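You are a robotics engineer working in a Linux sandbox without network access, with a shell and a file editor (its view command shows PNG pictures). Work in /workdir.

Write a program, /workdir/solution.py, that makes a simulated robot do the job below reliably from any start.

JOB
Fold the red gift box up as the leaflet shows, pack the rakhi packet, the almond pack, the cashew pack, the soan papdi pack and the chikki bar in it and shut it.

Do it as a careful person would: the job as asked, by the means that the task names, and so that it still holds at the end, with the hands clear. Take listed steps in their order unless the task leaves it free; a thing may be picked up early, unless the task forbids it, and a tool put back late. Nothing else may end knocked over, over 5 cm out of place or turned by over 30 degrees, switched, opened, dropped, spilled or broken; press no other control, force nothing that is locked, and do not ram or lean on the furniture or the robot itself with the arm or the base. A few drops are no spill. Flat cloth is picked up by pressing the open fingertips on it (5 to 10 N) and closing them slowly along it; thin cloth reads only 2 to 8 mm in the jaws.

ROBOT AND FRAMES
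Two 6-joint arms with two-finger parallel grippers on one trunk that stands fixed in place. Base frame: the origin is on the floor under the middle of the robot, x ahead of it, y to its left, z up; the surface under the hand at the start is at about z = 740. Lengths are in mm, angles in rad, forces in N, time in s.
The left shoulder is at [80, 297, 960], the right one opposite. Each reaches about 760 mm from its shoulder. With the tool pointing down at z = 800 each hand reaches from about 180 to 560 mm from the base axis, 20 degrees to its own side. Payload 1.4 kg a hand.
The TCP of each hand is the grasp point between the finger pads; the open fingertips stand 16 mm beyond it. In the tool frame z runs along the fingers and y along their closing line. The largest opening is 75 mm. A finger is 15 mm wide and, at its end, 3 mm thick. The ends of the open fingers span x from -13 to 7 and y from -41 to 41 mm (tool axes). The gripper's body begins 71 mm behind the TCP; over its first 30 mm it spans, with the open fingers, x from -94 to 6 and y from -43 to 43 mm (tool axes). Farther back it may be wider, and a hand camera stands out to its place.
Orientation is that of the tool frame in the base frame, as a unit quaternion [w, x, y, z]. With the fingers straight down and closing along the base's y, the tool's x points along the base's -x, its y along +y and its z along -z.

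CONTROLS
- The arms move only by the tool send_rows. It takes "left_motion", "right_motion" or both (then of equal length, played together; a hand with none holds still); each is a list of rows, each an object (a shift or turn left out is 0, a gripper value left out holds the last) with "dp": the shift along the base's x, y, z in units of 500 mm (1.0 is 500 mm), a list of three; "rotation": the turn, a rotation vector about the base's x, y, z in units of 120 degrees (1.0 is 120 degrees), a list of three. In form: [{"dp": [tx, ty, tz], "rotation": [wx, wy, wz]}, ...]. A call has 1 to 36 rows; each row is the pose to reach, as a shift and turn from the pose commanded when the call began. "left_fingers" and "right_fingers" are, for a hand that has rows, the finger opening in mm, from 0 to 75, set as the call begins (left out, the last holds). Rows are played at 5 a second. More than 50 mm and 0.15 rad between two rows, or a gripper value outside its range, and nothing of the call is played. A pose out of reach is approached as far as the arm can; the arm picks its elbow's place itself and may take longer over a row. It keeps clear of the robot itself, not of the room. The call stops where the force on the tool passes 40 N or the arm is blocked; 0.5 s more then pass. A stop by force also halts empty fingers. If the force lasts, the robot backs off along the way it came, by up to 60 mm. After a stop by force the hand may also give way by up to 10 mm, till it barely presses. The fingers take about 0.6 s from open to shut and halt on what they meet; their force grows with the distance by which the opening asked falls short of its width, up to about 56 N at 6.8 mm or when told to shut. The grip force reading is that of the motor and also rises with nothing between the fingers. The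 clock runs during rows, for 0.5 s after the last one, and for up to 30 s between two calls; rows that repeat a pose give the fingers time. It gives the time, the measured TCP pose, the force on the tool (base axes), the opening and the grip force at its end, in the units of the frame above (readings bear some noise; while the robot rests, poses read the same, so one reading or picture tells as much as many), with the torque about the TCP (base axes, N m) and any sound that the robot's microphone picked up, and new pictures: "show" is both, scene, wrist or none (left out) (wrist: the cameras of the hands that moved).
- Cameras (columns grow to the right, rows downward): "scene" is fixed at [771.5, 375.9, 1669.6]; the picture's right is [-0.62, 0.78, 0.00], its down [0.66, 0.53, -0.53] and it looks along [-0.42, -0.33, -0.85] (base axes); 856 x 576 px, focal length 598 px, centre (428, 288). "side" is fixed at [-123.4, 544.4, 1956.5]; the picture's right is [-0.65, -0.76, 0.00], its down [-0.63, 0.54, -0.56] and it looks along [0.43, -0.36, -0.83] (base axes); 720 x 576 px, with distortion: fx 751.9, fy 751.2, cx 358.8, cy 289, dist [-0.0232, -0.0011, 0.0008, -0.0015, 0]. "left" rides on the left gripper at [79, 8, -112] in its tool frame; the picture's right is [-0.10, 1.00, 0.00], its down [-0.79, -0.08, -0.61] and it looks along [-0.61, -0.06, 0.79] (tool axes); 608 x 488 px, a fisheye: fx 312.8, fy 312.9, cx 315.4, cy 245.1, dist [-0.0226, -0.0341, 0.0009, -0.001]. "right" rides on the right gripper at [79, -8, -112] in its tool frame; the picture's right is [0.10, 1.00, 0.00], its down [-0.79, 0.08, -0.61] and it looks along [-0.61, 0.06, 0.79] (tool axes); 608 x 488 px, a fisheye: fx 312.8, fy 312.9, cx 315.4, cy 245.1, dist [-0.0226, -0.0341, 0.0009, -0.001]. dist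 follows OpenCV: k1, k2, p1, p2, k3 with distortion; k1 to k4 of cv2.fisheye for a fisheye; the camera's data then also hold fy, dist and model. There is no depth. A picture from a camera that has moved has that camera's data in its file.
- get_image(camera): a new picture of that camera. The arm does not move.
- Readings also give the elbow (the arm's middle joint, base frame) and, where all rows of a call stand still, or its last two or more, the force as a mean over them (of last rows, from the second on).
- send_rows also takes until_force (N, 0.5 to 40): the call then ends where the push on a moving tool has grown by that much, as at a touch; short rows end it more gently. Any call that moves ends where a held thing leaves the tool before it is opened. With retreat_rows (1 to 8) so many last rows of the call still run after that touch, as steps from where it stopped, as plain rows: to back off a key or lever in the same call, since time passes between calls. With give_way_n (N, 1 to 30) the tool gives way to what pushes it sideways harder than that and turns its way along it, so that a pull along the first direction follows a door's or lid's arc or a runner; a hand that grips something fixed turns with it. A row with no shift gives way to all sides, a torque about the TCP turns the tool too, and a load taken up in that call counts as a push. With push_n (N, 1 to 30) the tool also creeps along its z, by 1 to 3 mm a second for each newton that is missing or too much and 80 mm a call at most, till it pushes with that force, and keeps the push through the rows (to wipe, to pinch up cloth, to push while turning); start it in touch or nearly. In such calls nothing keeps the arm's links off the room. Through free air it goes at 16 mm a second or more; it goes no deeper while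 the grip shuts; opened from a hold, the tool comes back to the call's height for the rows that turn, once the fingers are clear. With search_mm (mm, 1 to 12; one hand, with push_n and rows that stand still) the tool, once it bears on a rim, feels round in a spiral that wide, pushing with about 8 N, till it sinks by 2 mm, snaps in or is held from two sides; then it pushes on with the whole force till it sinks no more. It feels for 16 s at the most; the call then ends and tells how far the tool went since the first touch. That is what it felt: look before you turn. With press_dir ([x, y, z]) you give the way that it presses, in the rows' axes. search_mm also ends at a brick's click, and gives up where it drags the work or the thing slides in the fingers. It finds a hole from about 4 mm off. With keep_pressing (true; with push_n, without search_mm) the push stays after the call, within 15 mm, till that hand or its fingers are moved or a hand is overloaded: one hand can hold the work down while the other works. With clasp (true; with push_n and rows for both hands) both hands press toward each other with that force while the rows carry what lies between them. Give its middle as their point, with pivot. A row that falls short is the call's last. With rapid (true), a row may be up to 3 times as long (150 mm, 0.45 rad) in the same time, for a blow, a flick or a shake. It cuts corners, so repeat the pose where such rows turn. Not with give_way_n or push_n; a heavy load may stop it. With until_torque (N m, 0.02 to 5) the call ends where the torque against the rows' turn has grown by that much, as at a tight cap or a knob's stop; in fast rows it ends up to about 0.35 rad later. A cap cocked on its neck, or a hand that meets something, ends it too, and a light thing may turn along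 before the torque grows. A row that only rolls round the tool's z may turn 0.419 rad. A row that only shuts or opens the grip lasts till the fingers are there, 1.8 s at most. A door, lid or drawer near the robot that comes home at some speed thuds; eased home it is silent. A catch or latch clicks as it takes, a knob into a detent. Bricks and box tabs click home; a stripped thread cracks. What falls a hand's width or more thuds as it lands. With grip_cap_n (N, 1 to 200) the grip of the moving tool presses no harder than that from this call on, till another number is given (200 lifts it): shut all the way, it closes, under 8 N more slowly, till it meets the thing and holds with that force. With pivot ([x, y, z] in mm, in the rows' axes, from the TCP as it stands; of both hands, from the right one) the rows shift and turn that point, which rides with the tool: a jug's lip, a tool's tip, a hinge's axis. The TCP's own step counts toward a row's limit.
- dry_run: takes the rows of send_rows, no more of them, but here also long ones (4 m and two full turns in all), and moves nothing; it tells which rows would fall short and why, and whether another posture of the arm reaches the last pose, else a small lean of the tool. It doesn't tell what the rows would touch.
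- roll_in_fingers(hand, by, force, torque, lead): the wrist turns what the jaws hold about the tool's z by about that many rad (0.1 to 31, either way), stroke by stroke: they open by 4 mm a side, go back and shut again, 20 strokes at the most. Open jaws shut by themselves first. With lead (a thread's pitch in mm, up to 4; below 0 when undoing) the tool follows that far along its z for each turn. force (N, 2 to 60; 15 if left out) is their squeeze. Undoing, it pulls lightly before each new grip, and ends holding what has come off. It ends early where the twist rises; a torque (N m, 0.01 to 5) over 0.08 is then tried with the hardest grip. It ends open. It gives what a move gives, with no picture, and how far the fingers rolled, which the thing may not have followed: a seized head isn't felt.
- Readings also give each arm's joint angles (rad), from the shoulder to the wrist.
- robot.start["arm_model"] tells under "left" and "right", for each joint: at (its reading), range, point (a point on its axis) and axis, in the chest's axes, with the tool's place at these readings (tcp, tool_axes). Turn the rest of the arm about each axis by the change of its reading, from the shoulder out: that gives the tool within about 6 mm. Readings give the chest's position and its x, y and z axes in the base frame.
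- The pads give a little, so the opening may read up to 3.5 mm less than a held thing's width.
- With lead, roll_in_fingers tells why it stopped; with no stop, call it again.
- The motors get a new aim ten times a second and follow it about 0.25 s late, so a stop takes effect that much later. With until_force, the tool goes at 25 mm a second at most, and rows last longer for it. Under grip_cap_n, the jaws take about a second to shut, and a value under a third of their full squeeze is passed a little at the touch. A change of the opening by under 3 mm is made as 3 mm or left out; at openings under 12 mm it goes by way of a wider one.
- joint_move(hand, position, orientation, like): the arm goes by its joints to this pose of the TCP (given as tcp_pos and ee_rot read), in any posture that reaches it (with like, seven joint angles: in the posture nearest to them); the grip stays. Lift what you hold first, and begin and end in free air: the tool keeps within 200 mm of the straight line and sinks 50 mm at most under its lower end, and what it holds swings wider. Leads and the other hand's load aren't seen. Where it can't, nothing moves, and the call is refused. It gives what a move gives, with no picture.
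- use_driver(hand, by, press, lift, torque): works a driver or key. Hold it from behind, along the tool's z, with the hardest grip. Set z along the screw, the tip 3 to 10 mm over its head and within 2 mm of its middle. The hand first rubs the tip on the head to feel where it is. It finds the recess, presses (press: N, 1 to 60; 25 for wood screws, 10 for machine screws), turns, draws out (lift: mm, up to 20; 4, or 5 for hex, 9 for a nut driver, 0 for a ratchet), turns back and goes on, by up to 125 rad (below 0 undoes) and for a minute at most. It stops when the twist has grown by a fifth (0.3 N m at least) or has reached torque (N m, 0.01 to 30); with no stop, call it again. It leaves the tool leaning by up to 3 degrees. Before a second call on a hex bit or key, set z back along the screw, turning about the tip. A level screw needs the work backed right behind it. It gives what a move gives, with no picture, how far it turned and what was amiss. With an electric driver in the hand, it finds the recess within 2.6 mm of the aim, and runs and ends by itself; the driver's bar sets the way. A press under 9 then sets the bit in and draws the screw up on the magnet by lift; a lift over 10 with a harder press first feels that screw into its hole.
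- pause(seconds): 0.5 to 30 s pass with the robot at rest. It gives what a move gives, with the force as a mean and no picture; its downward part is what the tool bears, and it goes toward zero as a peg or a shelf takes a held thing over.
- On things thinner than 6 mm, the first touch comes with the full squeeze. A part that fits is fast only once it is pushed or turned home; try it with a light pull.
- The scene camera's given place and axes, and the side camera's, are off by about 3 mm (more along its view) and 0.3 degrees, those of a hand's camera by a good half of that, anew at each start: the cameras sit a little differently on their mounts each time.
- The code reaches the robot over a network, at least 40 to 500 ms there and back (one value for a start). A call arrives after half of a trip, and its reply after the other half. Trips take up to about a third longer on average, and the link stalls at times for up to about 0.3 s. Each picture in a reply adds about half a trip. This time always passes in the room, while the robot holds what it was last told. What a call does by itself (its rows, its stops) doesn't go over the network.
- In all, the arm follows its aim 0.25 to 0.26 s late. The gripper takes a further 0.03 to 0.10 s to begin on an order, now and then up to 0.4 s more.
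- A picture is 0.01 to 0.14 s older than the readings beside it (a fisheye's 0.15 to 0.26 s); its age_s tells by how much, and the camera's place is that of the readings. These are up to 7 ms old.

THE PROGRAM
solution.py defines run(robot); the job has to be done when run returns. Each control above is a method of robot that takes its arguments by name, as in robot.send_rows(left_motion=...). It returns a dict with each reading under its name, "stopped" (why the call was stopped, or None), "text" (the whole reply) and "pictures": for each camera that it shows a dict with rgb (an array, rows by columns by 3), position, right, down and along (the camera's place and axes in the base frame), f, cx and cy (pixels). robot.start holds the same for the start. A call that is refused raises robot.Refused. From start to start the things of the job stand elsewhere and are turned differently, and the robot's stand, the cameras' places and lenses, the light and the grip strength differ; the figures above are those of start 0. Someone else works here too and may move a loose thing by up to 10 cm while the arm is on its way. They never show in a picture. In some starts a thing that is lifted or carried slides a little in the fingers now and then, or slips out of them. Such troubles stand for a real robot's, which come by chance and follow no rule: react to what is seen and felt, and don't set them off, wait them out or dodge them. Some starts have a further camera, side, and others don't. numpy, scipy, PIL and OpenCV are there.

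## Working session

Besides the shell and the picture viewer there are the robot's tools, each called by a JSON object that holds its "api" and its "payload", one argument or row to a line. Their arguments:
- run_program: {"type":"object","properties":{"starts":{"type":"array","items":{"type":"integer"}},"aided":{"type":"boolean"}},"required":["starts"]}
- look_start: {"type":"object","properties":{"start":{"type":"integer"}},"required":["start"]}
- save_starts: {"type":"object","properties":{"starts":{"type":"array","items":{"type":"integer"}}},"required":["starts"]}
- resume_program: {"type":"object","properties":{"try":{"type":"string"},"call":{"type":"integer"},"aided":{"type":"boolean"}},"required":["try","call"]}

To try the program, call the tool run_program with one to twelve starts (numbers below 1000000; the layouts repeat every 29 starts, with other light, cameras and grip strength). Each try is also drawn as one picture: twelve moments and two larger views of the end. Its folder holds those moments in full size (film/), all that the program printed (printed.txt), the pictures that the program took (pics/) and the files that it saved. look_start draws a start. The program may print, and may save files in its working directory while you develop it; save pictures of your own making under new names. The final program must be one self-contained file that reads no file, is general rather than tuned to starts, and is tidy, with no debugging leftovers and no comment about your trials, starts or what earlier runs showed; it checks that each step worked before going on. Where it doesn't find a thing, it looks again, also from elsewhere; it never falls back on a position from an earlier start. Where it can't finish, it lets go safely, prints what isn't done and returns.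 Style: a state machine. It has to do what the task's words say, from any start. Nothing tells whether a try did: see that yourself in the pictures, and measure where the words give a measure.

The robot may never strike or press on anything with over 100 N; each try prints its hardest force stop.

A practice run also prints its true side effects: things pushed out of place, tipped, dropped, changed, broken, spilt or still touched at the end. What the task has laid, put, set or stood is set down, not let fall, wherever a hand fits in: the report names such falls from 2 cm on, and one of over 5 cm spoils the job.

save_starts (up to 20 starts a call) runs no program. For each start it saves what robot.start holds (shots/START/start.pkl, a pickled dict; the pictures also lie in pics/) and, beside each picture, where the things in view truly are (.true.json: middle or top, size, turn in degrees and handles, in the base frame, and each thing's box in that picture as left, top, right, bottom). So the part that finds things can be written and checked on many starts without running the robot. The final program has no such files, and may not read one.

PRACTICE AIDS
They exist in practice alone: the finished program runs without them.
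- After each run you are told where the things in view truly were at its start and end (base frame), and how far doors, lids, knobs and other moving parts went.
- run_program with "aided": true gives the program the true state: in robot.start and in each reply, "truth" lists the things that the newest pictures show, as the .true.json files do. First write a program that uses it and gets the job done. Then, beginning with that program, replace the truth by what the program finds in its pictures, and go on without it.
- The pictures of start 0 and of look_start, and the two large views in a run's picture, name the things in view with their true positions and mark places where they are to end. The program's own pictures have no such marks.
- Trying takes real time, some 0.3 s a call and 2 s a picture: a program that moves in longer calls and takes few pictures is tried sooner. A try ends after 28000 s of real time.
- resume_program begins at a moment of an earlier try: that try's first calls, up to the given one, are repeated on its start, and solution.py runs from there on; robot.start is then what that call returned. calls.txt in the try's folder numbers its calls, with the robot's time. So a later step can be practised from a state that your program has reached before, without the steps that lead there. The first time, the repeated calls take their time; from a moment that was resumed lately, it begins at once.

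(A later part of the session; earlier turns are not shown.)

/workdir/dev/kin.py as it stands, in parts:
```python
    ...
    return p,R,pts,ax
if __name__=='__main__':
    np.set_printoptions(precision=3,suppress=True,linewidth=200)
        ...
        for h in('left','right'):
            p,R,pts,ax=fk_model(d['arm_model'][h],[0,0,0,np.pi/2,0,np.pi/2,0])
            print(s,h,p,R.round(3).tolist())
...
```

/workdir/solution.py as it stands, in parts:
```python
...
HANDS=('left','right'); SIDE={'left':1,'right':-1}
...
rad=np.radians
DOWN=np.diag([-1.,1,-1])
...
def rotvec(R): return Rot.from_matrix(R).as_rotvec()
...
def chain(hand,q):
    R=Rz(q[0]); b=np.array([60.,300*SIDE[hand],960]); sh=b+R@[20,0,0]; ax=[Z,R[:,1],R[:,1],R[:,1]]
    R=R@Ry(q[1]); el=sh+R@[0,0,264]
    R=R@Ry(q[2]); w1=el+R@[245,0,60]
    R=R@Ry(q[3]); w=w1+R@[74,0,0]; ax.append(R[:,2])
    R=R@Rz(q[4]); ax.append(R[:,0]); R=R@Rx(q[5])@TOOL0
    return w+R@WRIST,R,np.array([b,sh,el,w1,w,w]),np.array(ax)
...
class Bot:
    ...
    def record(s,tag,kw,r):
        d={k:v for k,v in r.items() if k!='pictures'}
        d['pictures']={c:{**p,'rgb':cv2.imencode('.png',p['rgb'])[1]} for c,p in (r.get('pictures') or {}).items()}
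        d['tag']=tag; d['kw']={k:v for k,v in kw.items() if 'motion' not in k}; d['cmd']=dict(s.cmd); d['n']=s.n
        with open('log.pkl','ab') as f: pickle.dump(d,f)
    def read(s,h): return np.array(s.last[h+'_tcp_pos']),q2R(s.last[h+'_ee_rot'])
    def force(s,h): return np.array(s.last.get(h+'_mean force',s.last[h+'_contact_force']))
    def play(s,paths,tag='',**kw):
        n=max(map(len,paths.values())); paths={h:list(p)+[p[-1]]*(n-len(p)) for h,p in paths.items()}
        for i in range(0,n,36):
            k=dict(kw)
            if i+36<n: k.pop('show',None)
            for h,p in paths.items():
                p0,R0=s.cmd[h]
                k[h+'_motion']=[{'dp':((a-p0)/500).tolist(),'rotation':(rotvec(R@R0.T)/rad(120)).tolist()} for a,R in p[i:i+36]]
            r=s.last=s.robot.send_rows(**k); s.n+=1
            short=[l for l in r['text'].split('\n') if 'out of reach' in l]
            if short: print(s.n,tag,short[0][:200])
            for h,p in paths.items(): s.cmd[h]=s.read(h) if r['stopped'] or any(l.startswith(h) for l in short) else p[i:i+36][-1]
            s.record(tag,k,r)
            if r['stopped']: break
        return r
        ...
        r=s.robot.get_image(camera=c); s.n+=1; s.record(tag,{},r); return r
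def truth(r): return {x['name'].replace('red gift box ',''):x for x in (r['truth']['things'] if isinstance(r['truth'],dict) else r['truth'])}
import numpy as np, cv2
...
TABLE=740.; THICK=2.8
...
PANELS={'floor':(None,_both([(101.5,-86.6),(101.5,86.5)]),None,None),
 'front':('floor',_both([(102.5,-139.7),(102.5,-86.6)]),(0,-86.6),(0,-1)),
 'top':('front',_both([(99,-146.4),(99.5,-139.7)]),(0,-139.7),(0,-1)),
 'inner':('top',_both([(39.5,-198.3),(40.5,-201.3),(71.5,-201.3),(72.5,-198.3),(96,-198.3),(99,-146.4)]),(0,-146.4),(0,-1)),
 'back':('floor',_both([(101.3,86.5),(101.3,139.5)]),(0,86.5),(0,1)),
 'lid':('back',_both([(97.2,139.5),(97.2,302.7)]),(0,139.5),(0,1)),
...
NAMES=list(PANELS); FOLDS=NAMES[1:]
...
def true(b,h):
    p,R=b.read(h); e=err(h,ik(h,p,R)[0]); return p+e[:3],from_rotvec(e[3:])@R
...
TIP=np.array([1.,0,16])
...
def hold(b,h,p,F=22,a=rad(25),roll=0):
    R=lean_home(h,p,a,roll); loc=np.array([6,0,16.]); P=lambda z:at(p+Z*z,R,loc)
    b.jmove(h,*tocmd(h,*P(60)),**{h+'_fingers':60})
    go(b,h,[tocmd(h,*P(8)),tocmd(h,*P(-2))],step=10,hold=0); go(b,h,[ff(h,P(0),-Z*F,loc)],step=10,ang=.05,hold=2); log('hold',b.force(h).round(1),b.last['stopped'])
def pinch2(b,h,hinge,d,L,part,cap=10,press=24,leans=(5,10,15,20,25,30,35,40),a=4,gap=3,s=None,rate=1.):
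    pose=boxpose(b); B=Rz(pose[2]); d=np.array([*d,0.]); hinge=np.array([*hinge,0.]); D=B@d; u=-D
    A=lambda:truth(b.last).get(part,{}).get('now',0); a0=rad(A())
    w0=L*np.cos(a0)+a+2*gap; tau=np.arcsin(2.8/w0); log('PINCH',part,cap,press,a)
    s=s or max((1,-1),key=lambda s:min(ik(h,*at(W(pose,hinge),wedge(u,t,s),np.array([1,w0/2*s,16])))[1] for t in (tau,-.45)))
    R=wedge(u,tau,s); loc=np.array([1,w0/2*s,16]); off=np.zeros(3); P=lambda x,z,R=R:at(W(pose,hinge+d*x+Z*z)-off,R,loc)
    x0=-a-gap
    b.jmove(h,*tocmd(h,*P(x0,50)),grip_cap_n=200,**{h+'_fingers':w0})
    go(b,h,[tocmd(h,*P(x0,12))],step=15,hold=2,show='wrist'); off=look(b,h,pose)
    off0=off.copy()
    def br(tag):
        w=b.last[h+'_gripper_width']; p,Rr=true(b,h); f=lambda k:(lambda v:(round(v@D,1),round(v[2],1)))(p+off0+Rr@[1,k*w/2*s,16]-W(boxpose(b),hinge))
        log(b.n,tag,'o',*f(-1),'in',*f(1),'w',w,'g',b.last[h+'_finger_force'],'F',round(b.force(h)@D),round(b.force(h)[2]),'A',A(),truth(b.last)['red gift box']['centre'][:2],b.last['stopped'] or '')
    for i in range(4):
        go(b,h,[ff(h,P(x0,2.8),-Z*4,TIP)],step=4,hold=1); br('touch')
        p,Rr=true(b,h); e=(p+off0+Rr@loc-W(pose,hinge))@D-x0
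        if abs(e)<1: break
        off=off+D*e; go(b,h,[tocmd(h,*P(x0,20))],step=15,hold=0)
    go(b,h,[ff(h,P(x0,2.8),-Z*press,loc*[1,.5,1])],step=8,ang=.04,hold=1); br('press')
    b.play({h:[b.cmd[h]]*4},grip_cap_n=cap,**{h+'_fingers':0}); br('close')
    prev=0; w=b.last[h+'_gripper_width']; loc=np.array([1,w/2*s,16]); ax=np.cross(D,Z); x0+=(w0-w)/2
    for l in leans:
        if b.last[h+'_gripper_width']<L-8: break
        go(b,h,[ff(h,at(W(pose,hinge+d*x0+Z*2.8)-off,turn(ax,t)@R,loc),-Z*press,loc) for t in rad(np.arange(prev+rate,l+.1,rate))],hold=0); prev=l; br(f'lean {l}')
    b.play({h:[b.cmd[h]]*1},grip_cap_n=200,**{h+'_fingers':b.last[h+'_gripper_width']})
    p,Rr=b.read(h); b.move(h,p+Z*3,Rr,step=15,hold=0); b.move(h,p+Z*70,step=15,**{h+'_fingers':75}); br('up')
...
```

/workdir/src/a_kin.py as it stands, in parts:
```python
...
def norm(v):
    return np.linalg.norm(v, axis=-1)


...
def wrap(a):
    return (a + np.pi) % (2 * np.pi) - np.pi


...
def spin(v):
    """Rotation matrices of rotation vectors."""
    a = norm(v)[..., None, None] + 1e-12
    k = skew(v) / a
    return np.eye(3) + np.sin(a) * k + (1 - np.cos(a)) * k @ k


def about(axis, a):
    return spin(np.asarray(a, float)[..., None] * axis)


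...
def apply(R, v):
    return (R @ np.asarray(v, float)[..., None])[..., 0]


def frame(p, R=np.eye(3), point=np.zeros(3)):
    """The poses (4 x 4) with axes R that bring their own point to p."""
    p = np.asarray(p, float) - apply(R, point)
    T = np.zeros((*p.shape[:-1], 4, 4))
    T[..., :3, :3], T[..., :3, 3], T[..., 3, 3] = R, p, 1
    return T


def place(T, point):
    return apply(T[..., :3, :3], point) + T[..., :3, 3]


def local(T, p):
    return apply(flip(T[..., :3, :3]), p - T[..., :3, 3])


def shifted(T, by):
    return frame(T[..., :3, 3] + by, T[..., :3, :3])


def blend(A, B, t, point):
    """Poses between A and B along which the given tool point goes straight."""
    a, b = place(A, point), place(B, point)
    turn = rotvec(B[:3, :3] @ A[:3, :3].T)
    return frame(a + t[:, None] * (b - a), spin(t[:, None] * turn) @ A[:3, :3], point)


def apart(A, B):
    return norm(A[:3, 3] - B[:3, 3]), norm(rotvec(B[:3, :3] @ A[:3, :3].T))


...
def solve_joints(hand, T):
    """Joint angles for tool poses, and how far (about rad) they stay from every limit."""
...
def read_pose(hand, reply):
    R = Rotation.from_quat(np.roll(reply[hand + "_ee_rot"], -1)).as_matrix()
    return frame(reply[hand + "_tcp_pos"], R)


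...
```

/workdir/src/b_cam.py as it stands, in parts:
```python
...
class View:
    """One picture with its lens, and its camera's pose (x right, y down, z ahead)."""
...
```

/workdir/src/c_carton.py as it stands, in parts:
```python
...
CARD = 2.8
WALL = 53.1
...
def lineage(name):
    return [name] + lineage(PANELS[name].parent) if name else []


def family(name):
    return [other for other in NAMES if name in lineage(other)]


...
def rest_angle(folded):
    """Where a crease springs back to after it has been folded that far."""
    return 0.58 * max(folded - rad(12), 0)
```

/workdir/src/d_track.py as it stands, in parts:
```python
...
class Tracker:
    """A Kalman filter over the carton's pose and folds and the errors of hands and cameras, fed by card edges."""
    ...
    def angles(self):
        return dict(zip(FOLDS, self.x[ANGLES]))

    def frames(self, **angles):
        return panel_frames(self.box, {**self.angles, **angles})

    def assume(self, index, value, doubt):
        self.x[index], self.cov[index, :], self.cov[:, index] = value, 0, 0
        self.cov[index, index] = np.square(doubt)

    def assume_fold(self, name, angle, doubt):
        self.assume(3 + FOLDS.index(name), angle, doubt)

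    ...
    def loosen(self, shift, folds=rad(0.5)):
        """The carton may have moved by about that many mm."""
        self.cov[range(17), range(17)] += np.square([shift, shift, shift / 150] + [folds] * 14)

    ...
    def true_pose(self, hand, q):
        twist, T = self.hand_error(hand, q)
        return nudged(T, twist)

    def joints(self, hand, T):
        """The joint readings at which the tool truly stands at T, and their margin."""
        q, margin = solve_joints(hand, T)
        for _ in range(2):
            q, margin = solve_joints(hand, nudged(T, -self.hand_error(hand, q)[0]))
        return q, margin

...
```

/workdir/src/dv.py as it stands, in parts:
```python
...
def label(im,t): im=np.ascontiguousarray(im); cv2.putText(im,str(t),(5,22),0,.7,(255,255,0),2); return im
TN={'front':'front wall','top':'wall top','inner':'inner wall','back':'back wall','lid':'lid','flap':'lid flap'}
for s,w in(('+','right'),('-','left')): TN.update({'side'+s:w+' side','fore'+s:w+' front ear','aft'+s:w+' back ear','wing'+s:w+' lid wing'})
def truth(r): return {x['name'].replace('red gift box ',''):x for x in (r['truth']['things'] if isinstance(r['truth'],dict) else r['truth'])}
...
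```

```bash
cd /workdir/src
cat > e_arms.py <<'E'
from d_track import *  #DEV
# ---------------------------------------------------------------- moving the arms

NO_FORCE = np.zeros(3)
SHELF = frame([40, 0, 860]), np.array([140, 415, 36])
TRUNK = frame([0, 0, 1200]), np.array([90, 150, 330])


class Trouble(Exception):
    """A step could not be done as planned."""


def load_offset(hand, q, force, tip):
    """How far the soft joints must be told beyond q for the tool point to push with that force."""
    T, points, axes = chain(hand, q)
    levers = np.cross(axes, place(T, tip)[..., None, :] - points)
    return apply(levers, force) / STIFFNESS


class Arm:
    """One arm, moved in true poses: its errors, friction and softness are made up for."""

    def __init__(self, rig, hand):
        self.rig, self.hand, self.tracker = rig, hand, rig.tracker
        self.reset()

    def reset(self):
        self.sent = read_pose(self.hand, self.rig.reply)
        self.aim = self.wish = self.q
        self.push, self.tip, self.lag, self.trim = NO_FORCE, TIP, np.zeros(6), np.zeros(6)

    @property
    def q(self):
        return solve_joints(self.hand, read_pose(self.hand, self.rig.reply))[0]

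    @property
    def pose(self):
        return self.tracker.true_pose(self.hand, self.q)

    @property
    def goal(self):
        return self.tracker.true_pose(self.hand, self.aim)

    @property
    def opening(self):
        return self.rig.reply[self.hand + "_gripper_width"]

    @property
    def squeeze(self):
        return self.rig.reply[self.hand + "_finger_force"]

    @property
    def force(self):
        return np.array(self.rig.reply[self.hand + "_contact_force"])

    @property
    def other(self):
        return self.rig.arms[1 - HANDS.index(self.hand)]

    def balls(self, poses=None, opening=None):
        q = solve_joints(self.hand, self.pose if poses is None else poses)[0]
        return balls(self.hand, q, self.opening if opening is None else opening)

    def drive(self, q, forces, tip, rest=1, fingers=None, cap=None, look=False):
        """Plays a path of joint readings, with a push at the tool point; tells whether it ran to its end."""
        rows, last = [], self.sent
        for wish in q + self.trim + load_offset(self.hand, q, forces, tip):
            self.lag = np.clip(self.lag + (wish - self.wish) / 0.002, -1, 1)
            self.wish = wish
            T = chain(self.hand, np.clip(wish + self.lag * FRICTION_LAG, LOW, HIGH))[0]
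            count = int(np.max(np.divide(apart(last, T), (49, 0.147)))) + 1
            rows += list(blend(last, T, np.arange(1, count + 1) / count, np.zeros(3)))
            last = T
        rows += [last] * rest
        self.aim, self.push, self.tip = q[-1], np.broadcast_to(forces, (len(q), 3))[-1], tip
        for first in range(0, len(rows), 36):
            part = np.array(rows[first:first + 36])
            shifts = (part[:, :3, 3] - self.sent[:3, 3]) / 500
            turns = rotvec(part[:, :3, :3] @ self.sent[:3, :3].T) / rad(120)
            order = {self.hand + "_motion": [{"dp": s.tolist(), "rotation": t.tolist()} for s, t in zip(shifts, turns)]}
            if fingers is not None and first == 0:
                order.update({self.hand + "_fingers": float(np.clip(fingers, 0, 75)), "grip_cap_n": cap or 200})
            if look and first + 36 >= len(rows):
                order["show"] = "wrist"
            self.sent = part[-1]
            reply = self.rig.call(self.rig.robot.send_rows, **order)
            if reply["stopped"] or "out of reach" in reply["text"]:
                log("STOP", self.hand, reply["stopped"], [l[:200] for l in reply["text"].split("\n") if "reach" in l])  #DEV
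                self.reset()
                return False
        return True

    def glide(self, poses, forces=NO_FORCE, tip=TIP, step=30, turn=0.12, **how):
        """Moves through true poses, the tool point going straight from one to the next."""
        poses = np.reshape(poses, (-1, 4, 4))
        path, pushes, A, a = [], [], self.goal, self.push
        for B, b in zip(poses, np.broadcast_to(forces, (len(poses), 3))):
            count = int(max(norm(place(B, tip) - place(A, tip)) / step, apart(A, B)[1] / turn, norm(b - a) / 7)) + 1
            t = np.arange(1, count + 1) / count
            path.append(blend(A, B, t, tip))
            pushes.append(a + t[:, None] * (b - a))
            A, a = B, b
        return self.drive(self.tracker.joints(self.hand, np.concatenate(path))[0], np.concatenate(pushes), tip, **how)

    def stay(self, rest=1, **how):
        return self.drive(self.aim[None], self.push, self.tip, rest, **how)

    def settle(self, within=2.0, tries=2):
        """Takes out what the arm, in free air, has come to rest off its goal."""
        for _ in range(tries):
            if norm(place(self.pose, self.tip) - place(self.goal, self.tip)) < within:
                return
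            miss = self.aim - self.q
            self.trim = self.trim + np.clip(miss, -0.02, 0.02) * (abs(miss) > 0.0025)
            self.stay(0)

    def rise(self, by=70, **how):
        return self.glide(shifted(self.goal, Z * by), rest=0, **how)

    def room(self, poses, opening, skip=(), tips=True):
        """For each pose, the least gap (mm) between this arm and the things around."""
        centres, radii = self.balls(poses, opening)
        gap = (centres[..., TIP_BALLS:, 2] - radii[TIP_BALLS:]).min(-1) - TABLE + 4
        if not tips:
            centres, radii = centres[..., TIP_BALLS:, :], radii[TIP_BALLS:]
        for T, half in self.rig.solids(skip):
            outside = np.maximum(abs((centres - T[:3, 3]) @ T[:3, :3]) - half, 0)
            gap = np.minimum(gap, (norm(outside) - radii).min(-1))
        return gap

    def gap_to(self, poses, opening, others):
        """For each pose, the least gap between this arm and the given balls."""
        (centres, radii), (far, far_radii) = self.balls(poses, opening), others
        far_radii = np.broadcast_to(far_radii, far.shape[:-1]).ravel()
        gaps = (cdist(centres.reshape(-1, 3), far.reshape(-1, 3)) - far_radii).min(1)
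        return (gaps.reshape(centres.shape[:-1]) - radii).min(-1)

    def parking(self):
        side = SIDE[self.hand]
        return frame([310, 310 * side, 930], DOWN)

    def route(self, target, opening, start=None, others=None):
        """Joint postures that lead to the target without touching anything, or None."""
        start = self.goal if start is None else start
        others = others or self.other.balls()

        def gaps(q):
            T = self.tracker.true_pose(self.hand, q)
            low = T[:, 2, 3] - TABLE - 20 - self.rig.load(self)
            return np.minimum.reduce([self.room(T, opening), self.gap_to(T, opening, others) - 4, low])

        ends = np.array([start, target])
        stops = [ends, self.parking()[None]] + [shifted(ends, Z * up + way) for up, way in DETOURS[self.hand]]
        nodes, margins = self.tracker.joints(self.hand, np.concatenate(stops))
        room = gaps(nodes)
        usable = [i for i in range(1, len(nodes)) if i == 1 or (margins[i] > 0.03 and room[i] > 12)]
        queue, reached = [(0.0, 0.0, [0])], set()
        while queue:
            _, spent, path = heapq.heappop(queue)
            i = path[-1]
            if i in reached:
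                continue
            if len(path) > 1:
                a, b = nodes[path[-2]], nodes[i]
                t = np.linspace(0, 1, int(abs(b - a).max() / 0.05) + 3)
                needed = np.minimum(12, np.minimum(room[path[-2]] - 2 + 60 * t, room[i] - 2 + 60 * (1 - t)))
                if (gaps(a + (b - a) * t[:, None]) < needed).any():
                    continue
            if i == 1:
                return nodes[path]
            reached.add(i)
            for j in usable:
                cost = spent + norm(nodes[j] - nodes[i]) + 0.2
                heapq.heappush(queue, (cost + norm(nodes[1] - nodes[j]), cost, path + [j]))
        return None

    def follow(self, nodes, **how):
        """Runs through joint postures at the pace that the rows allow."""
        path = []
        for a, b in zip(nodes, nodes[1:]):
            T = chain(self.hand, np.linspace(a, b, 9))[0]
            count = int(8 * max(np.max(np.divide(apart(A, B), (40, 0.135))) for A, B in zip(T, T[1:]))) + 1
            path.append(np.linspace(a, b, count + 1)[1:])
        self.trim = np.zeros(6)
        if not self.drive(np.concatenate(path), NO_FORCE, TIP, **how):
            raise Trouble(f"the {self.hand} arm was stopped on its way")

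    def travel(self, target, opening=None, **how):
        """Goes to a pose in free air, sending the other arm away if it is in the way."""
        width = self.opening if opening is None else max(opening, self.opening)
        nodes = self.route(target, width) if self.gap_to(target, width, self.other.balls()) > 6 else None
        if nodes is None and not self.other.push.any():
            self.other.park()
            nodes = self.route(target, width)
        if nodes is None:
            raise Trouble(f"no free way for the {self.hand} arm")
        self.follow(nodes, **{"rest": 0, "fingers": opening, **how})

    def park(self):
        if apart(self.goal, self.parking())[0] > 30:
            nodes = self.route(self.parking(), self.opening)
            if nodes is None:
                raise Trouble(f"the {self.hand} arm cannot withdraw")
            self.follow(nodes, rest=0)


DETOURS = {hand: [(up, np.array([x, y * SIDE[hand], 0])) for up in (60, 130) for x, y in
                  ((0, 0), (-70, 0), (70, 0), (0, 100), (-60, 200), (60, 100))] for hand in HANDS}


class Rig:
    """The robot, what it knows of the scene, and the calls between the two."""

    def __init__(self, robot):
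        self.robot, self.reply = robot, robot.start
        self.tracker = Tracker()
        self.arms = [Arm(self, hand) for hand in HANDS]
        self.packs, self.furniture, self.carried = {}, [SHELF, TRUNK], {}
        self.share = {}

    def call(self, control, **order):
        reply = control(**order)
        self.reply = {**self.reply, **reply}
        record(self, order, reply)  #DEV
        for name, picture in (reply.get("pictures") or {}).items():
            self.see(self.view(name, picture))
        return reply

    def view(self, name, picture):
        view = View(name, picture)
        if name in HANDS:
            view.q = self.arms[HANDS.index(name)].q
        return view

    def see(self, view):
        self.share[view.name] = self.tracker.see(view, self.hiding)
        seen(self, view)  #DEV

    def snap(self, *names):
        for name in names:
            if name in self.robot.start["pictures"] or name in HANDS:
                self.call(self.robot.get_image, camera=name)

    def hiding(self, view):
        """Balls that cover what stands in front of the carton."""
        rows = []
        for arm in self.arms:
            centres, radii = arm.balls()
            keep = norm(centres - view.eye) > radii + 12
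            rows.append(np.c_[centres, radii + (4 if arm.hand == view.name else 8)][keep])
        for T, half in self.solids(NAMES, furniture=False):
            spots = np.array([(x, y, 0) for x in np.linspace(-0.8, 0.8, 5) for y in (-0.55, 0, 0.55)]) * half
            rows.append(np.c_[place(T, spots), np.full(len(spots), 18)])
        rows = np.vstack(rows)
        return rows[:, :3], rows[:, 3]

    def solids(self, skip=(), furniture=True):
        """Boxes (pose, half size) that the arms must not touch."""
        boxes = [(pack.pose, pack.size / 2) for name, pack in self.packs.items()
                 if name not in skip and name not in self.carried.values()]
        for name, T in self.tracker.frames().items():
            panel = PANELS[name]
            T = T @ frame(panel.middle)
            if name not in skip and T[2, 3] + abs(T[2, :3]) @ panel.half > TABLE + 9:
                boxes.append((T, panel.half))
        return boxes + self.furniture * furniture

    def load(self, arm):
        """The extra height that an arm needs for what it carries."""
        return 15 if arm.hand in self.carried else 0


E
cat > f_fold.py <<'E'
from e_arms import *  #DEV
# ---------------------------------------------------------------- folding
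# A crease's frame has x toward the panel's free edge as it lies flat, y along the crease and z up.

CREASE_MOMENT = 1.0  # N mm for each mm of crease


def stance(lean, side, tilt=0.0):
    """Tool axes that close across a crease, leaning out over it and tilted along it."""
    z = np.array([-np.sin(lean), 0, -np.cos(lean)])
    y = side * np.array([-np.cos(lean), 0, np.sin(lean)])
    return np.c_[np.cross(y, z), y, z] @ about(Y, tilt)


def lowest_corner(R, across=0.0):
    """The point of a fingertip that is lowest when the tool has these axes."""
    return np.array([0.5 - 5.5 * np.clip(R[2, 0] / 0.15, -1, 1), across, 16])


def radial(a):
    return np.stack([np.cos(a), 0 * a, np.sin(a)], -1)


class Plan:
    """One way to do a step: an arm, and its poses in a frame that is looked up when they are needed."""

    def __init__(self, arm, origin, poses, opening, cost=0.0, **details):
        self.arm, self.origin, self.poses, self.opening, self.cost = arm, origin, np.array(poses), opening, cost
        self.__dict__.update(details)

    def at(self, poses):
        return self.origin() @ poses

    def hover(self):
        return self.at(self.poses[0])


class Folder:
    """The two-handed steps that bend card."""

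    def __init__(self, rig):
        self.rig, self.tracker, self.arms = rig, rig.tracker, rig.arms

    def crease(self, name):
        panel = PANELS[name]
        return self.tracker.frames()[panel.parent] @ panel.crease

    def rank(self, plans, skip):
        """The plans that are within reach and touch nothing else, the best first."""
        good = []
        for plan in plans:
            poses = plan.at(plan.poses)
            margin = self.tracker.joints(plan.arm.hand, poses)[1].min()
            if margin > 0.04:
                room = plan.arm.room(poses, plan.opening, skip, tips=False).min()
                if room > 2:
                    turn = norm(self.tracker.joints(plan.arm.hand, poses[0])[0] - plan.arm.aim)
                    plan.score = 4 * min(margin, 0.25) + min(room, 25) / 25 - plan.cost - 0.08 * turn
                    good.append(plan)
        return sorted(good, key=lambda plan: -plan.score)

    def holder_for(self, plan, spots, force):
        """How the other hand can press the card down at one of the spots (x, y, cost) and stay out of the plan's way."""
        arm, box = plan.arm.other, self.tracker.box
        swept = plan.arm.balls(plan.at(plan.poses[np.linspace(0, len(plan.poses) - 1, 7).astype(int)]), plan.opening)
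        axes = [about(Z, a) @ DOWN @ about(Y, b) for a in rad(np.arange(0, 360, 20)) for b in rad([-30, -15, 12, 28])]
        tips = np.array([lowest_corner(R) for R in axes] * len(spots))
        points = np.repeat([(x, y, CARD) for x, y, _ in spots], len(axes), 0)
        costs = np.repeat([spot[2] for spot in spots], len(axes))
        poses = box @ frame(points, np.array(axes * len(spots)), tips)
        q, margin = self.tracker.joints(arm.hand, poses)
        pressing = chain(arm.hand, q + load_offset(arm.hand, q, -Z * force, TIP))[0]
        give = norm(pressing[:, :3, 3] - poses[:, :3, 3])
        margin = np.minimum.reduce([margin, solve_joints(arm.hand, pressing)[1],
                                    self.tracker.joints(arm.hand, shifted(poses, Z * 60))[1]])
        i = np.flatnonzero((margin > 0.06) & (give < 85))
        room = arm.room(poses[i], 50)
        i, room = i[room > 3], room[room > 3]
        if not len(i):
            return None
        gap = np.minimum(*(arm.gap_to(shifted(poses[i], Z * up), 50, swept) for up in (0, 50)))
        score = np.minimum(gap, 40) / 20 + np.minimum(room, 12) / 12 + 3 * np.minimum(margin[i], 0.2) - give[i] / 70
        score -= costs[i] + 9 * (gap < 10) + 0.08 * norm(q[i] - arm.aim)
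        k = score.argmax()
        if gap[k] < 10:
            return None
        pose = np.linalg.inv(box) @ poses[i[k]]
        return Plan(arm, lambda: self.tracker.box, [shifted(pose, Z * 55), pose], 50, tip=tips[i[k]], force=force,
                    score=score[k], gap=gap[k], give=give[i[k]])

    def choose(self, plans, skip, spots=None, force=24):
        """The best plan and, where spots are given, the holding hand's plan that goes with it."""
        pairs = []
        for plan in self.rank(plans, skip)[:12]:
            holder = spots and self.holder_for(plan, spots, force)
            if holder or not spots:
                pairs.append((plan.score + (holder.score if holder else 0), plan, holder))
            if len(pairs) == 4:
                break
        if not pairs:
            raise Trouble("the hands cannot get at " + skip[0])
        return max(pairs, key=lambda pair: pair[0])[1:]

    def take_up(self, plan, holder=None):
        """Brings the hands over their work, and the holding one down on the card."""
        arm, other = plan.arm, plan.arm.other
        if not holder:
            if arm.gap_to(plan.at(plan.poses), plan.opening, other.balls()).min() < 20:
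                other.park()
            return arm.travel(plan.hover(), plan.opening)
        first, second = holder, plan
        if other.gap_to(holder.hover(), 75, arm.balls()) < arm.gap_to(plan.hover(), 75, other.balls()):
            first, second = plan, holder
        first.arm.travel(first.hover(), first.opening)
        nodes = second.arm.route(second.hover(), 75)
        if nodes is None:
            first.arm.park()
            second.arm.travel(second.hover(), second.opening)
            second, nodes = first, first.arm.route(first.hover(), 75)
        if nodes is None:
            raise Trouble("the arms are in each other's way")
        second.arm.follow(nodes, rest=0, fingers=second.opening)
        self.press(holder)

    def press(self, holder):
        down = holder.at(holder.poses[-1])
        forces = [NO_FORCE, NO_FORCE, -Z * holder.force]
        if not holder.arm.glide([shifted(down, Z * 12), down, down], forces, holder.tip, step=15):
            raise Trouble("the holding hand was stopped")
        if holder.arm.force[2] < holder.force / 2:
            raise Trouble("the holding hand does not bear on the card")

    def let_go(self, holder):
        arm = holder.arm
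        arm.glide([arm.goal, shifted(arm.goal, Z * 10), shifted(arm.goal, Z * 60)], tip=holder.tip, rest=0)

    def pry(self, name):
        """Lifts the edge of a flat panel: one finger holds its parent down, the other nips the edge; the hand leans in."""
        length = PANELS[name].length - 3 * (name == "inner")
        opening, inset = length + 19, 9
        level = np.arcsin(CARD / opening)
        plans = []
        for arm in self.arms:
            for side in (1, -1):
                for along in PRY_SPOTS[name.rstrip("+-")]:
                    inner = np.array([1, side * opening / 2, 16])
                    poses = [frame((-inset, along, z), stance(lean, side), inner)
                             for z, lean in ((55, level), (CARD / 2, level), (CARD / 2, -0.35), (CARD / 2, -0.75))]
                    plans.append(Plan(arm, lambda: self.crease(name), poses, opening, abs(along) / 300,
                                      side=side, along=along, inner=inner))
        plan = self.choose(plans, family(name))[0]
        arm = plan.arm
        note("pry", name, plan)  #DEV
        self.take_up(plan)
        arm.glide(plan.at(shifted(plan.poses[1], Z * 14)), step=20, look=True)
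        aim = plan.poses[1]
        for _ in range(3):
            arm.glide([plan.at(shifted(aim, Z * 6)), plan.at(aim)], [NO_FORCE, -Z * 4], step=6, rest=0)
            miss = local(self.crease(name), place(arm.pose, plan.inner))[0] + inset
            if abs(miss) < 3:
                break
            aim = shifted(aim, -X * miss)
            arm.glide(plan.at(shifted(aim, Z * 12)), rest=0)
        arm.glide(plan.at(aim), -Z * 24, plan.inner * (1, 0.5, 1), rest=0)
        arm.stay(3, fingers=length - 4, cap=10)
        inner = np.array([1, plan.side * arm.opening / 2, 16])
        pivot, nipped, reached = place(aim, inner), arm.opening, 0.0
        note("nip", name, arm, inner)  #DEV
        for leans in rad(np.arange(1, 43)).reshape(6, -1):
            if arm.squeeze < 2.5 or arm.opening < length - 2:
                break
            poses = [frame(pivot, stance(level - lean, plan.side), inner) for lean in leans]
            reached = leans[0] * nipped / length
            if not arm.glide(plan.at(np.array(poses)), -Z * 24, inner, rest=0):
                break
            note("lean", name, arm, inner)  #DEV
        arm.glide(arm.goal, tip=inner, rest=0, fingers=arm.opening + 6)
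        self.tracker.loosen(2)
        for panel in ("top", "inner") if name == "inner" else (name,):
            share = 0.5 if name == "inner" else 1
            self.tracker.assume_fold(panel, max(self.tracker.angles[panel], rest_angle(reached * share)), rad(3))
        arm.glide([shifted(arm.goal, Z * 25), plan.at(shifted(plan.poses[0], -X * 25))], look=True)

    def edge_of(self, name, hinge):
        """The lower corner of the free edge that is to be lifted, in the frame of the crease that is to bend."""
        panel = PANELS[name]
        point = place(panel.crease, (panel.length - 3 * (name == "inner"), 0, -CARD / 2))
        return local(self.crease(hinge), place(self.tracker.frames()[name], point)) * (1, 0, 1)

    def sweep(self, name, hinge, top):
        """The fingertip's way and push that carry an edge round a crease till the crease stands at top."""
        lean, edge = rad(10), self.edge_of(name, hinge)
        first, radius = np.arctan2(edge[2], edge[0]), norm(edge)
        depth = np.clip(edge[2] + CARD / 2, 4, 11 if radius < 80 else 16)
        last = top + (first - self.tracker.angles[hinge] if name != hinge else 0)
        a = np.linspace(first, last, int((last - first) * radius / (5 if radius < 80 else 10)) + 2)
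        points = radius * radial(a) - depth * radial(np.maximum(a, np.pi / 2 - lean))
        moment = CREASE_MOMENT * 2 * abs(PANELS[hinge].crease[:3, 1]) @ PANELS[hinge].half
        turning = moment / norm(points) * np.clip(0.3 + (a - first) / rad(20), 0, 1)
        grip = np.clip(2 - a / rad(35), 0, 1) * (4 if radius < 80 else 2.5)
        return points, turning[:, None] * radial(a + np.pi / 2) - grip[:, None] * radial(a)

    def fold(self, name, hinge, top, spots, force=24):
        """Hooks a fingerpad under a lifted edge and carries it round, while the other hand holds the carton."""
        points = self.sweep(name, hinge, top)[0]
        points = np.vstack([points[0] + (16, 0, 50), points[0] + X * 16, points[np.linspace(0, -1 + len(points), 6).astype(int)]])
        plans = []
        for arm in self.arms:
            for side in (1, -1):
                for tilt in rad([-28, -14, 0, 14, 28]):
                    R = stance(rad(10), side, tilt)
                    tip = lowest_corner(R, -side * 37.5)
                    for along in FOLD_SPOTS[name.rstrip("+-")]:
                        plans.append(Plan(arm, lambda: self.crease(hinge), frame(points + Y * along, R, tip), 75,
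                                          abs(along) / 150 + abs(tilt) / 2, R=R, tip=tip, along=along))
        plan, holder = self.choose(plans, family(hinge), spots, force)
        arm = plan.arm
        note("fold", name, plan, holder)  #DEV

        def poses(points):
            return plan.at(frame(points + Y * plan.along, plan.R, plan.tip))

        self.take_up(plan, holder)
        arm.glide(poses(points[1] + Z * 14), tip=plan.tip, step=20, look=True)
        points, forces = self.sweep(name, hinge, top)
        forces = forces @ self.crease(hinge)[:3, :3].T
        on_table = -Z * 2.5 * (points[0, 2] < 2)
        arm.glide(poses(points[:1] + [X * 14, X * 4, 0 * X]), [on_table, on_table, forces[0] + on_table], plan.tip, step=6,
                  rest=0)
        note("hook", hinge, arm, plan.tip)  #DEV
        for part in np.array_split(np.arange(len(points)), 3):  #DEV
            arm.glide(poses(points[part]), forces[part], plan.tip, rest=0); note("sweep", hinge, arm, plan.tip)  #DEV
        #FIN arm.glide(poses(points), forces, plan.tip, rest=0)
        wanted = aimed = np.arctan2(points[-1, 2], points[-1, 0])
        for _ in range(3):
            x, _, z = local(self.crease(hinge), place(arm.pose, plan.tip))
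            short = wanted - np.arctan2(z, x) % (2 * np.pi)
            if abs(short) > 1 or short < rad(2.5):
                break
            aimed += min(short, rad(8))
            arm.glide(poses(norm(points[-1]) * radial(aimed)), forces[-1], plan.tip, rest=0)
            note("more", hinge, arm, plan.tip)  #DEV
        rest = max(rest_angle(top), self.tracker.angles[hinge])
        back = points[np.arctan2(points[:, 2], points[:, 0]) > wanted - (top - rest) - rad(14)][::-2]
        away = back[-1] * 1.1 + X * 10
        arm.glide(poses(np.vstack([back, away, away + Z * 35])), tip=plan.tip, rest=0)
        self.tracker.loosen(1)
        self.tracker.assume_fold(hinge, rest, rad(7))
        self.let_go(holder)
        arm.glide(shifted(arm.goal, Z * 25), look=True)

    def fold_ear(self, name, spots):
        """Sweeps the shut fingers round an ear's crease, so that it stays turned in."""
        parent = PANELS[name].parent
        s, e = np.sign(PANELS[name].crease[:2, 3])
        a = rad(np.arange(-50, 161, 10.0))
        side = self.tracker.angles[parent] + rad(np.interp(deg(a), [0, 30, 80, 150], [0, 8, 6, -8]))
        root = np.c_[s * (101.5 + 42 / np.tan(side)), e * 83.3 + 0 * a, 30 + 0 * a]
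        points = root + 42 * np.c_[-s * np.sin(a), e * np.cos(a), 0 * a]
        forces = np.c_[-s * np.cos(a), -e * np.sin(a), 0 * a] * 1.2 * np.clip(a / 0.5, 0, 1)[:, None]
        keys = np.vstack([points[0] + Z * 60, points[::4], points[-1], points[-1] + Z * 60])
        plans = []
        for arm in self.arms:
            for heading in rad([0, 20, 40, 180, 200, 220]):
                for tilt in rad([-25, -10, 10]):
                    R = about(Z, np.pi / 2 - s * e * heading) @ DOWN @ about(Y, tilt)
                    plans.append(Plan(arm, lambda: self.tracker.box, frame(keys, R, TIP), 0, abs(tilt + 0.3), R=R))
        plan, holder = self.choose(plans, family(parent), spots, 16)
        arm = plan.arm
        note("ear", name, plan, holder)  #DEV
        self.take_up(plan, holder)
        arm.glide(plan.at(plan.poses[1]), step=20, rest=0)
        forces = forces @ self.tracker.box[:3, :3].T
        for part in np.array_split(np.arange(len(points)), 3):  #DEV
            arm.glide(plan.at(frame(points[part], plan.R, TIP)), forces[part], rest=0); note("sweep", name, arm, None)  #DEV
        #FIN arm.glide(plan.at(frame(points, plan.R, TIP)), forces, rest=0)
        back = points[deg(a) > 55][::-2]
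        arm.glide(plan.at(frame(np.vstack([back, back[-1] + Z * 60]), plan.R, TIP)), rest=0)
        self.tracker.loosen(1, rad(1))
        self.tracker.assume_fold(name, rest_angle(rad(150)), rad(10))
        self.let_go(holder)
        arm.stay(look=True)

    def tuck(self, spots):
        """Pushes the raised front strip up, over and down, and closes the fingers on the double wall."""
        lean, reach = rad(14), 40
        edge = self.edge_of("inner", "front")
        first = np.arctan2(edge[2], edge[0])
        a = np.linspace(first, np.pi / 2, 8)
        up = norm(edge) * radial(a) - 18 * Z
        over = [0, 0, WALL] + np.linspace(norm(edge) - 18 - WALL, reach + 4, 10)[:, None] * radial(rad(np.linspace(90, 175, 10)))
        points = np.vstack([up, over[1:]])
        forces = np.vstack([1.8 * radial(a + np.pi / 2), 4.5 * radial(rad(np.linspace(180, 265, 10)))[1:]])
        keys = np.vstack([points[0] + (18, 0, 45), points[0] + X * 18, points[::4], points[-1], (-12, 0, 22)])
        plans = []
        for arm in self.arms:
            for side in (1, -1):
                for tilt in rad([-20, 0, 20]):
                    R = stance(lean, side, tilt)
                    tip = lowest_corner(R, side * (reach / 2 + 5))
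                    plans.append(Plan(arm, lambda: self.crease("front"), frame(keys, R, tip), reach + 6, abs(tilt),
                                      R=R, tip=tip, side=side, tilt=tilt))
        plan, holder = self.choose(plans, family("front") + ["fore+", "fore-"], spots)
        arm = plan.arm
        note("tuck", "front", plan, holder)  #DEV
        self.take_up(plan, holder)
        arm.glide(plan.at(plan.poses[1]), tip=plan.tip, step=20, look=True)
        forces = forces @ self.crease("front")[:3, :3].T
        for part in np.array_split(np.arange(len(points)), 3):  #DEV
            arm.glide(plan.at(frame(points[part], plan.R, plan.tip)), forces[part], plan.tip, step=10, rest=0); note("sweep", "front", arm, plan.tip)  #DEV
        #FIN arm.glide(plan.at(frame(points, plan.R, plan.tip)), forces, plan.tip, step=10, rest=0)
        for down in rad([15, 30, 45, 60, 75, 90]):
            opening = 9.6 + (reach - 4) * np.cos(down)
            R = stance(lean * max(1 - down / 0.8, 0), plan.side, plan.tilt)
            tip = lowest_corner(R, plan.side * opening / 2)
            point = (CARD / 2 - opening, 0, WALL - (reach - 6) * np.sin(down))
            arm.glide(plan.at(frame(point, R, tip)), -Z * 5 * np.cos(down), tip, step=5, rest=0,
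                      fingers=opening if down < 1.5 else 0, cap=25)
            note("down", "front", arm, tip)  #DEV
        arm.stay(3)
        note("shut", "front", arm, tip)  #DEV
        arm.stay(2, fingers=30)
        note("open", "front", arm, tip)  #DEV
        arm.rise(70)
        self.tracker.loosen(1.5, rad(3))
        for name in ("front", "top", "inner", "fore+", "fore-", "side+", "side-"):
            self.tracker.assume_fold(name, np.pi / 2, rad(4))
        self.let_go(holder)
        arm.stay(look=True)


PRY_SPOTS = {"side": (-55, 0, 55), "wing": (-22, 0, 22), "flap": (-45, 0, 45), "inner": (-15, 0, 15)}
FOLD_SPOTS = {"side": (-50, 0, 50), "wing": (-20, 20), "flap": (-45, 0, 45), "inner": (0,), "lid": (-40, 0, 40)}


E
cat > x_dev.py <<'E'
import pickle,time
np.set_printoptions(precision=1,suppress=True,linewidth=220,legacy='1.25')
AID=True; RIG=None; N=[0]
TN={'front':'front wall','top':'wall top','inner':'inner wall','back':'back wall','lid':'lid','flap':'lid flap'}
for s_,w_ in(('+','right'),('-','left')): TN.update({'side'+s_:w_+' side','fore'+s_:w_+' front ear','aft'+s_:w_+' back ear','wing'+s_:w_+' lid wing'})
def log(*a): print(N[0],*a,file=open('out.txt','a'))
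def truth(r): return {x['name'].replace('red gift box ',''):x for x in (r['truth']['things'] if isinstance(r['truth'],dict) else r['truth'])} if 'truth' in r else {}
def tang(r): t=truth(r); return {k:t[v]['now'] for k,v in TN.items() if v in t and 'now' in t[v]}
def astr(A): return ' '.join(f'{k}={v:.0f}' for k,v in A.items() if abs(v)>1.5)
def record(rig,order,r):
    N[0]+=1
    d={k:v for k,v in rig.reply.items() if k not in('pictures','arm_model')}
    d['pictures']={c:{**p,'rgb':cv2.imencode('.png',p['rgb'])[1]} for c,p in (r.get('pictures') or {}).items()}
    d['n']=N[0]; d['tag']=''; d['kw']={k:v for k,v in order.items() if 'motion' not in k}
    if d['pictures']: d['state']=(rig.tracker.x.copy(),rig.tracker.cov.copy(),dict(rig.tracker.seen_at)); d['packs']={k:(p.pose,p.size) for k,p in rig.packs.items()}
    with open('log.pkl','ab') as f: pickle.dump(d,f)
    for l in r.get('text','').split('\n'):
        if any(w in l.lower() for w in('click','thud','sound','crack','left the','slid')): log('HEARD',l[:150])
def seen(rig,view):
    A=tang(rig.reply); t=rig.tracker; b=truth(rig.reply).get('red gift box')
    bad=' '.join(f'{k}={deg(t.angles[k]):.0f}/{v:.0f}' for k,v in A.items() if abs(deg(t.angles[k])-v)>2.5)
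    log('see',view.name,round(rig.share[view.name],2),len(view.fit[0]) if hasattr(view,'fit') else 0,b and (t.x[:2]-b['centre'][:2]),b and round(deg(wrap(t.x[2]-rad(b['yaw']))),1),bad)
    if AID:
        for k,v in A.items():
            if abs(deg(t.angles[k])-v)>2.5: t.assume_fold(k,rad(v),rad(1))
def note(tag,name,a,b=None):
    r=RIG.reply
    if isinstance(a,Plan):
        f=lambda p:f"{p.arm.hand} score {p.score:.2f} at {local(RIG.tracker.box,p.at(p.poses[1])[:3,3]).round()} z {p.at(p.poses[1])[:3,2].round(2).tolist()} x {p.at(p.poses[1])[:3,0].round(1).tolist()}"
        log(f"t={r['time_s']:.0f}",tag.upper(),name,f(a),'' if b is None else f'| {f(b)} gap {b.gap:.0f} give {b.give:.0f}')
    else:
        P=PANELS[name]; H=RIG.tracker.frames()[P.parent]@P.crease if b is not None else RIG.tracker.box; b=TIP if b is None else b
        bx=truth(r).get('red gift box',{})
        log(' ',tag,local(H,place(a.pose,b)),'aim',local(H,place(a.goal,b)),'w',a.opening,'g',a.squeeze,'F',(H[:3,:3].T@a.force).round(),astr({k:v for k,v in tang(r).items() if k in family(name)+lineage(name) or name=='front'}),bx.get('centre','')[:2],bx.get('yaw'))
class Pack_:
    def __init__(s,t): s.size=np.array(t['size']); s.pose=frame(t['centre'],about(Z,rad(t['yaw'])))
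def checkpoint(rig,name):
    t=rig.tracker; log('CHECKPOINT',name,astr({k:deg(v) for k,v in t.angles.items()}),'| truth',astr(tang(rig.reply)))
    pickle.dump((t.x,t.cov,t.seen_at,N[0],[(a.sent,a.aim,a.wish,a.push,a.tip,a.lag,a.trim) for a in rig.arms]),open(f'ck_{name}.pkl','wb'))
def begin(robot,ck=None):
    global RIG
    RIG=rig=Rig(robot); T=truth(robot.start); t=rig.tracker
    rig.packs={k:Pack_(v) for k,v in T.items() if 'size' in v and 'centre' in v and k!='red gift box'}
    if ck:
        t.x,t.cov,t.seen_at,N[0],A=pickle.load(open(ck,'rb'))
        for a,s in zip(rig.arms,A): a.sent,a.aim,a.wish,a.push,a.tip,a.lag,a.trim=s
    else:
        b=T['red gift box']; t.assume([0,1,2],[*b['centre'][:2],rad(b['yaw'])],[2,2,.01])
        for c in('scene','side','left','right'):
            if c in robot.start['pictures']: rig.see(rig.view(c,robot.start['pictures'][c]))
    return rig
E
cat > x1.py <<'E'
def run(robot):
    rig=begin(robot); f=Folder(rig); t=rig.tracker
    def lifted(name,hinge=None):
        for i in range(3):
            if f.edge_of(name,hinge or name)[2]>7: return
            f.pry(name)
    try:
        for s,n in((-1,'side-'),(1,'side+')):
            lifted(n); f.fold(n,n,rad(138),[(-s*x,y,0) for x in(0,35) for y in(-60,0,60)]); rig.snap('scene'); checkpoint(rig,n)
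        for n in('fore-','fore+','aft-','aft+'):
            e=1 if 'fore' in n else -1
            f.fold_ear(n,[(x,e*y,0) for x in(-40,0,40) for y in(40,115,170)]); checkpoint(rig,n)
        rig.snap('scene')
        lifted('inner','front'); checkpoint(rig,'pried')
        f.fold('inner','front',rad(85),[(x,y,0) for x in(-35,0,35) for y in(30,55)]); rig.snap('scene'); checkpoint(rig,'strip')
        f.tuck([(x,y,0) for x in(-20,0,20) for y in(50,65)]); rig.snap('scene'); checkpoint(rig,'tuck')
    except Trouble as e: log('TROUBLE',e); print(e)
E
cat > build.sh <<'E'
#!/bin/bash
# dev build: ./build.sh x1.py
cd /workdir/src; cat [a-k]_*.py x_dev.py "$@" | grep -v '^from [a-z]_[a-z]* import' > /workdir/solution.py; python3 -m py_compile /workdir/solution.py && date
E
chmod +x build.sh; ./build.sh x1.py
cat > mock.py <<'E'
# kinematic dry run of solution.py: python3 mock.py start
import sys,os,pickle,numpy as np,time,importlib.util
from scipy.spatial.transform import Rotation as Rot
sp=importlib.util.spec_from_file_location('sol','/workdir/solution.py'); S=importlib.util.module_from_spec(sp); sp.loader.exec_module(S)
import json,glob
class Mock:
    class Refused(Exception): pass
    def __init__(s,n):
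        s.start=pickle.load(open(f'/workdir/shots/{n}/start.pkl','rb')); s.start['truth']=json.load(open(glob.glob(f'/workdir/shots/{n}/pics/*scene*.true.json')[0]))['things']
        s.r={k:v for k,v in s.start.items() if k!='pictures'}; s.T={h:S.read_pose(h,s.r) for h in S.HANDS}; s.r['truth']=[t for t in s.r['truth'] if 'now' not in t]
    def get_image(s,camera): return {'text':''}
    def send_rows(s,**k):
        for h in S.HANDS:
            if h+'_motion' not in k: continue
            rows=k[h+'_motion']; assert 1<=len(rows)<=36; T0=P=s.T[h]
            for r in rows:
                T=S.frame(T0[:3,3]+np.array(r['dp'])*500,S.spin(np.array(r['rotation'])*S.rad(120))@T0[:3,:3]); d,a=S.apart(P,T); assert d<=50 and a<=.15,(d,a); P=T
            s.T[h]=T; arm=S.RIG.arms[S.HANDS.index(h)]; T=S.chain(h,arm.aim)[0]
            s.r[h+'_tcp_pos']=T[:3,3].tolist(); s.r[h+'_ee_rot']=np.roll(Rot.from_matrix(T[:3,:3]).as_quat(),1).tolist(); s.r[h+'_contact_force']=list(-arm.push)
            if h+'_fingers' in k: s.r[h+'_gripper_width']=k[h+'_fingers']+(9 if k.get('grip_cap_n',200)<100 else 0); s.r[h+'_finger_force']=9
            s.r['time_s']+=len(rows)*.2+.7
        return {**s.r,'stopped':None,'text':''}
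if __name__=='__main__':
    os.makedirs('/tmp/m',exist_ok=True); os.chdir('/tmp/m'); os.system('rm -f *'); t=time.time(); S.run(Mock(int(sys.argv[1]))); print('cpu',time.time()-t)
E
python3 mock.py 12; grep -E 't=|TROUB|CHECK' /tmp/m/out.txt | cut -c1-250
```

```text
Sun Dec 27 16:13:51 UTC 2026
the hands cannot get at side-
cpu 0.3854856491088867
0 TROUBLE the hands cannot get at side-
```

```bash
cd /workdir/src; cat > t2.py <<'E'
from mock import *
os.chdir('/tmp/m')
def rank(self,plans,skip):
    for p in plans:
        P=p.at(p.poses); q,m=self.tracker.joints(p.arm.hand,P); print(p.arm.hand,p.side,p.along,(m*100).round(),p.arm.room(P,p.opening,skip,tips=False), q[1].round(2).tolist())
    return []
S.Folder.rank=rank
S.run(Mock(12))
E
python3 t2.py
```

```text
left 1 -55 [-15. -15. -21. -19.] [14. 14. 14. 14.] [-0.44, 1.38, -1.09, 1.28, 0.0, -2.21]
left 1 0 [ -6.  -6. -11.  -9.] [14. 14. 14. 14.] [-0.35, 1.14, -0.6, 1.04, 0.0, -2.12]
left 1 55 [ 4.  4. -0.  1.] [14. 14. 14. 14.] [-0.25, 1.02, -0.37, 0.93, 0.01, -2.02]
left -1 -55 [-67. -61.   9.  72.] [14. 14. 14. 14.] [-0.56, 1.5, -1.33, 1.4, -0.0, 0.81]
left -1 0 [-31. -25.  50.  96.] [14. 14. 14. 14.] [-0.49, 1.5, -1.33, 1.4, 0.0, 0.88]
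left -1 55 [  1.   7.  87. 101.] [14. 14. 14. 14.] [-0.41, 1.26, -0.84, 1.16, 0.0, 0.97]
right 1 -55 [-91. -85.   2.  84.] [14. 14. 14. 14.] [0.65, 1.49, -1.33, 1.42, 0.05, -1.04]
right 1 0 [-118. -112.  -29.   49.] [14. 14. 14. 14.] [0.72, 1.5, -1.33, 1.41, 0.05, -0.96]
right 1 55 [-148. -142.  -64.   10.] [14.  14.  14.  12.6] [0.79, 1.5, -1.33, 1.41, 0.05, -0.89]
right -1 -55 [-55. -49.   8.  10.] [14. 14. 14. 14.] [0.5, 1.49, -1.33, 1.42, 0.04, 1.96]
right -1 0 [-76. -70.  -2.   2.] [14. 14. 14. 14.] [0.59, 1.49, -1.33, 1.42, 0.04, 2.05]
right -1 55 [-100.  -94.  -10.   -6.] [14. 14. 14. 14.] [0.67, 1.5, -1.33, 1.41, 0.05, 2.13]
the hands cannot get at side-
```

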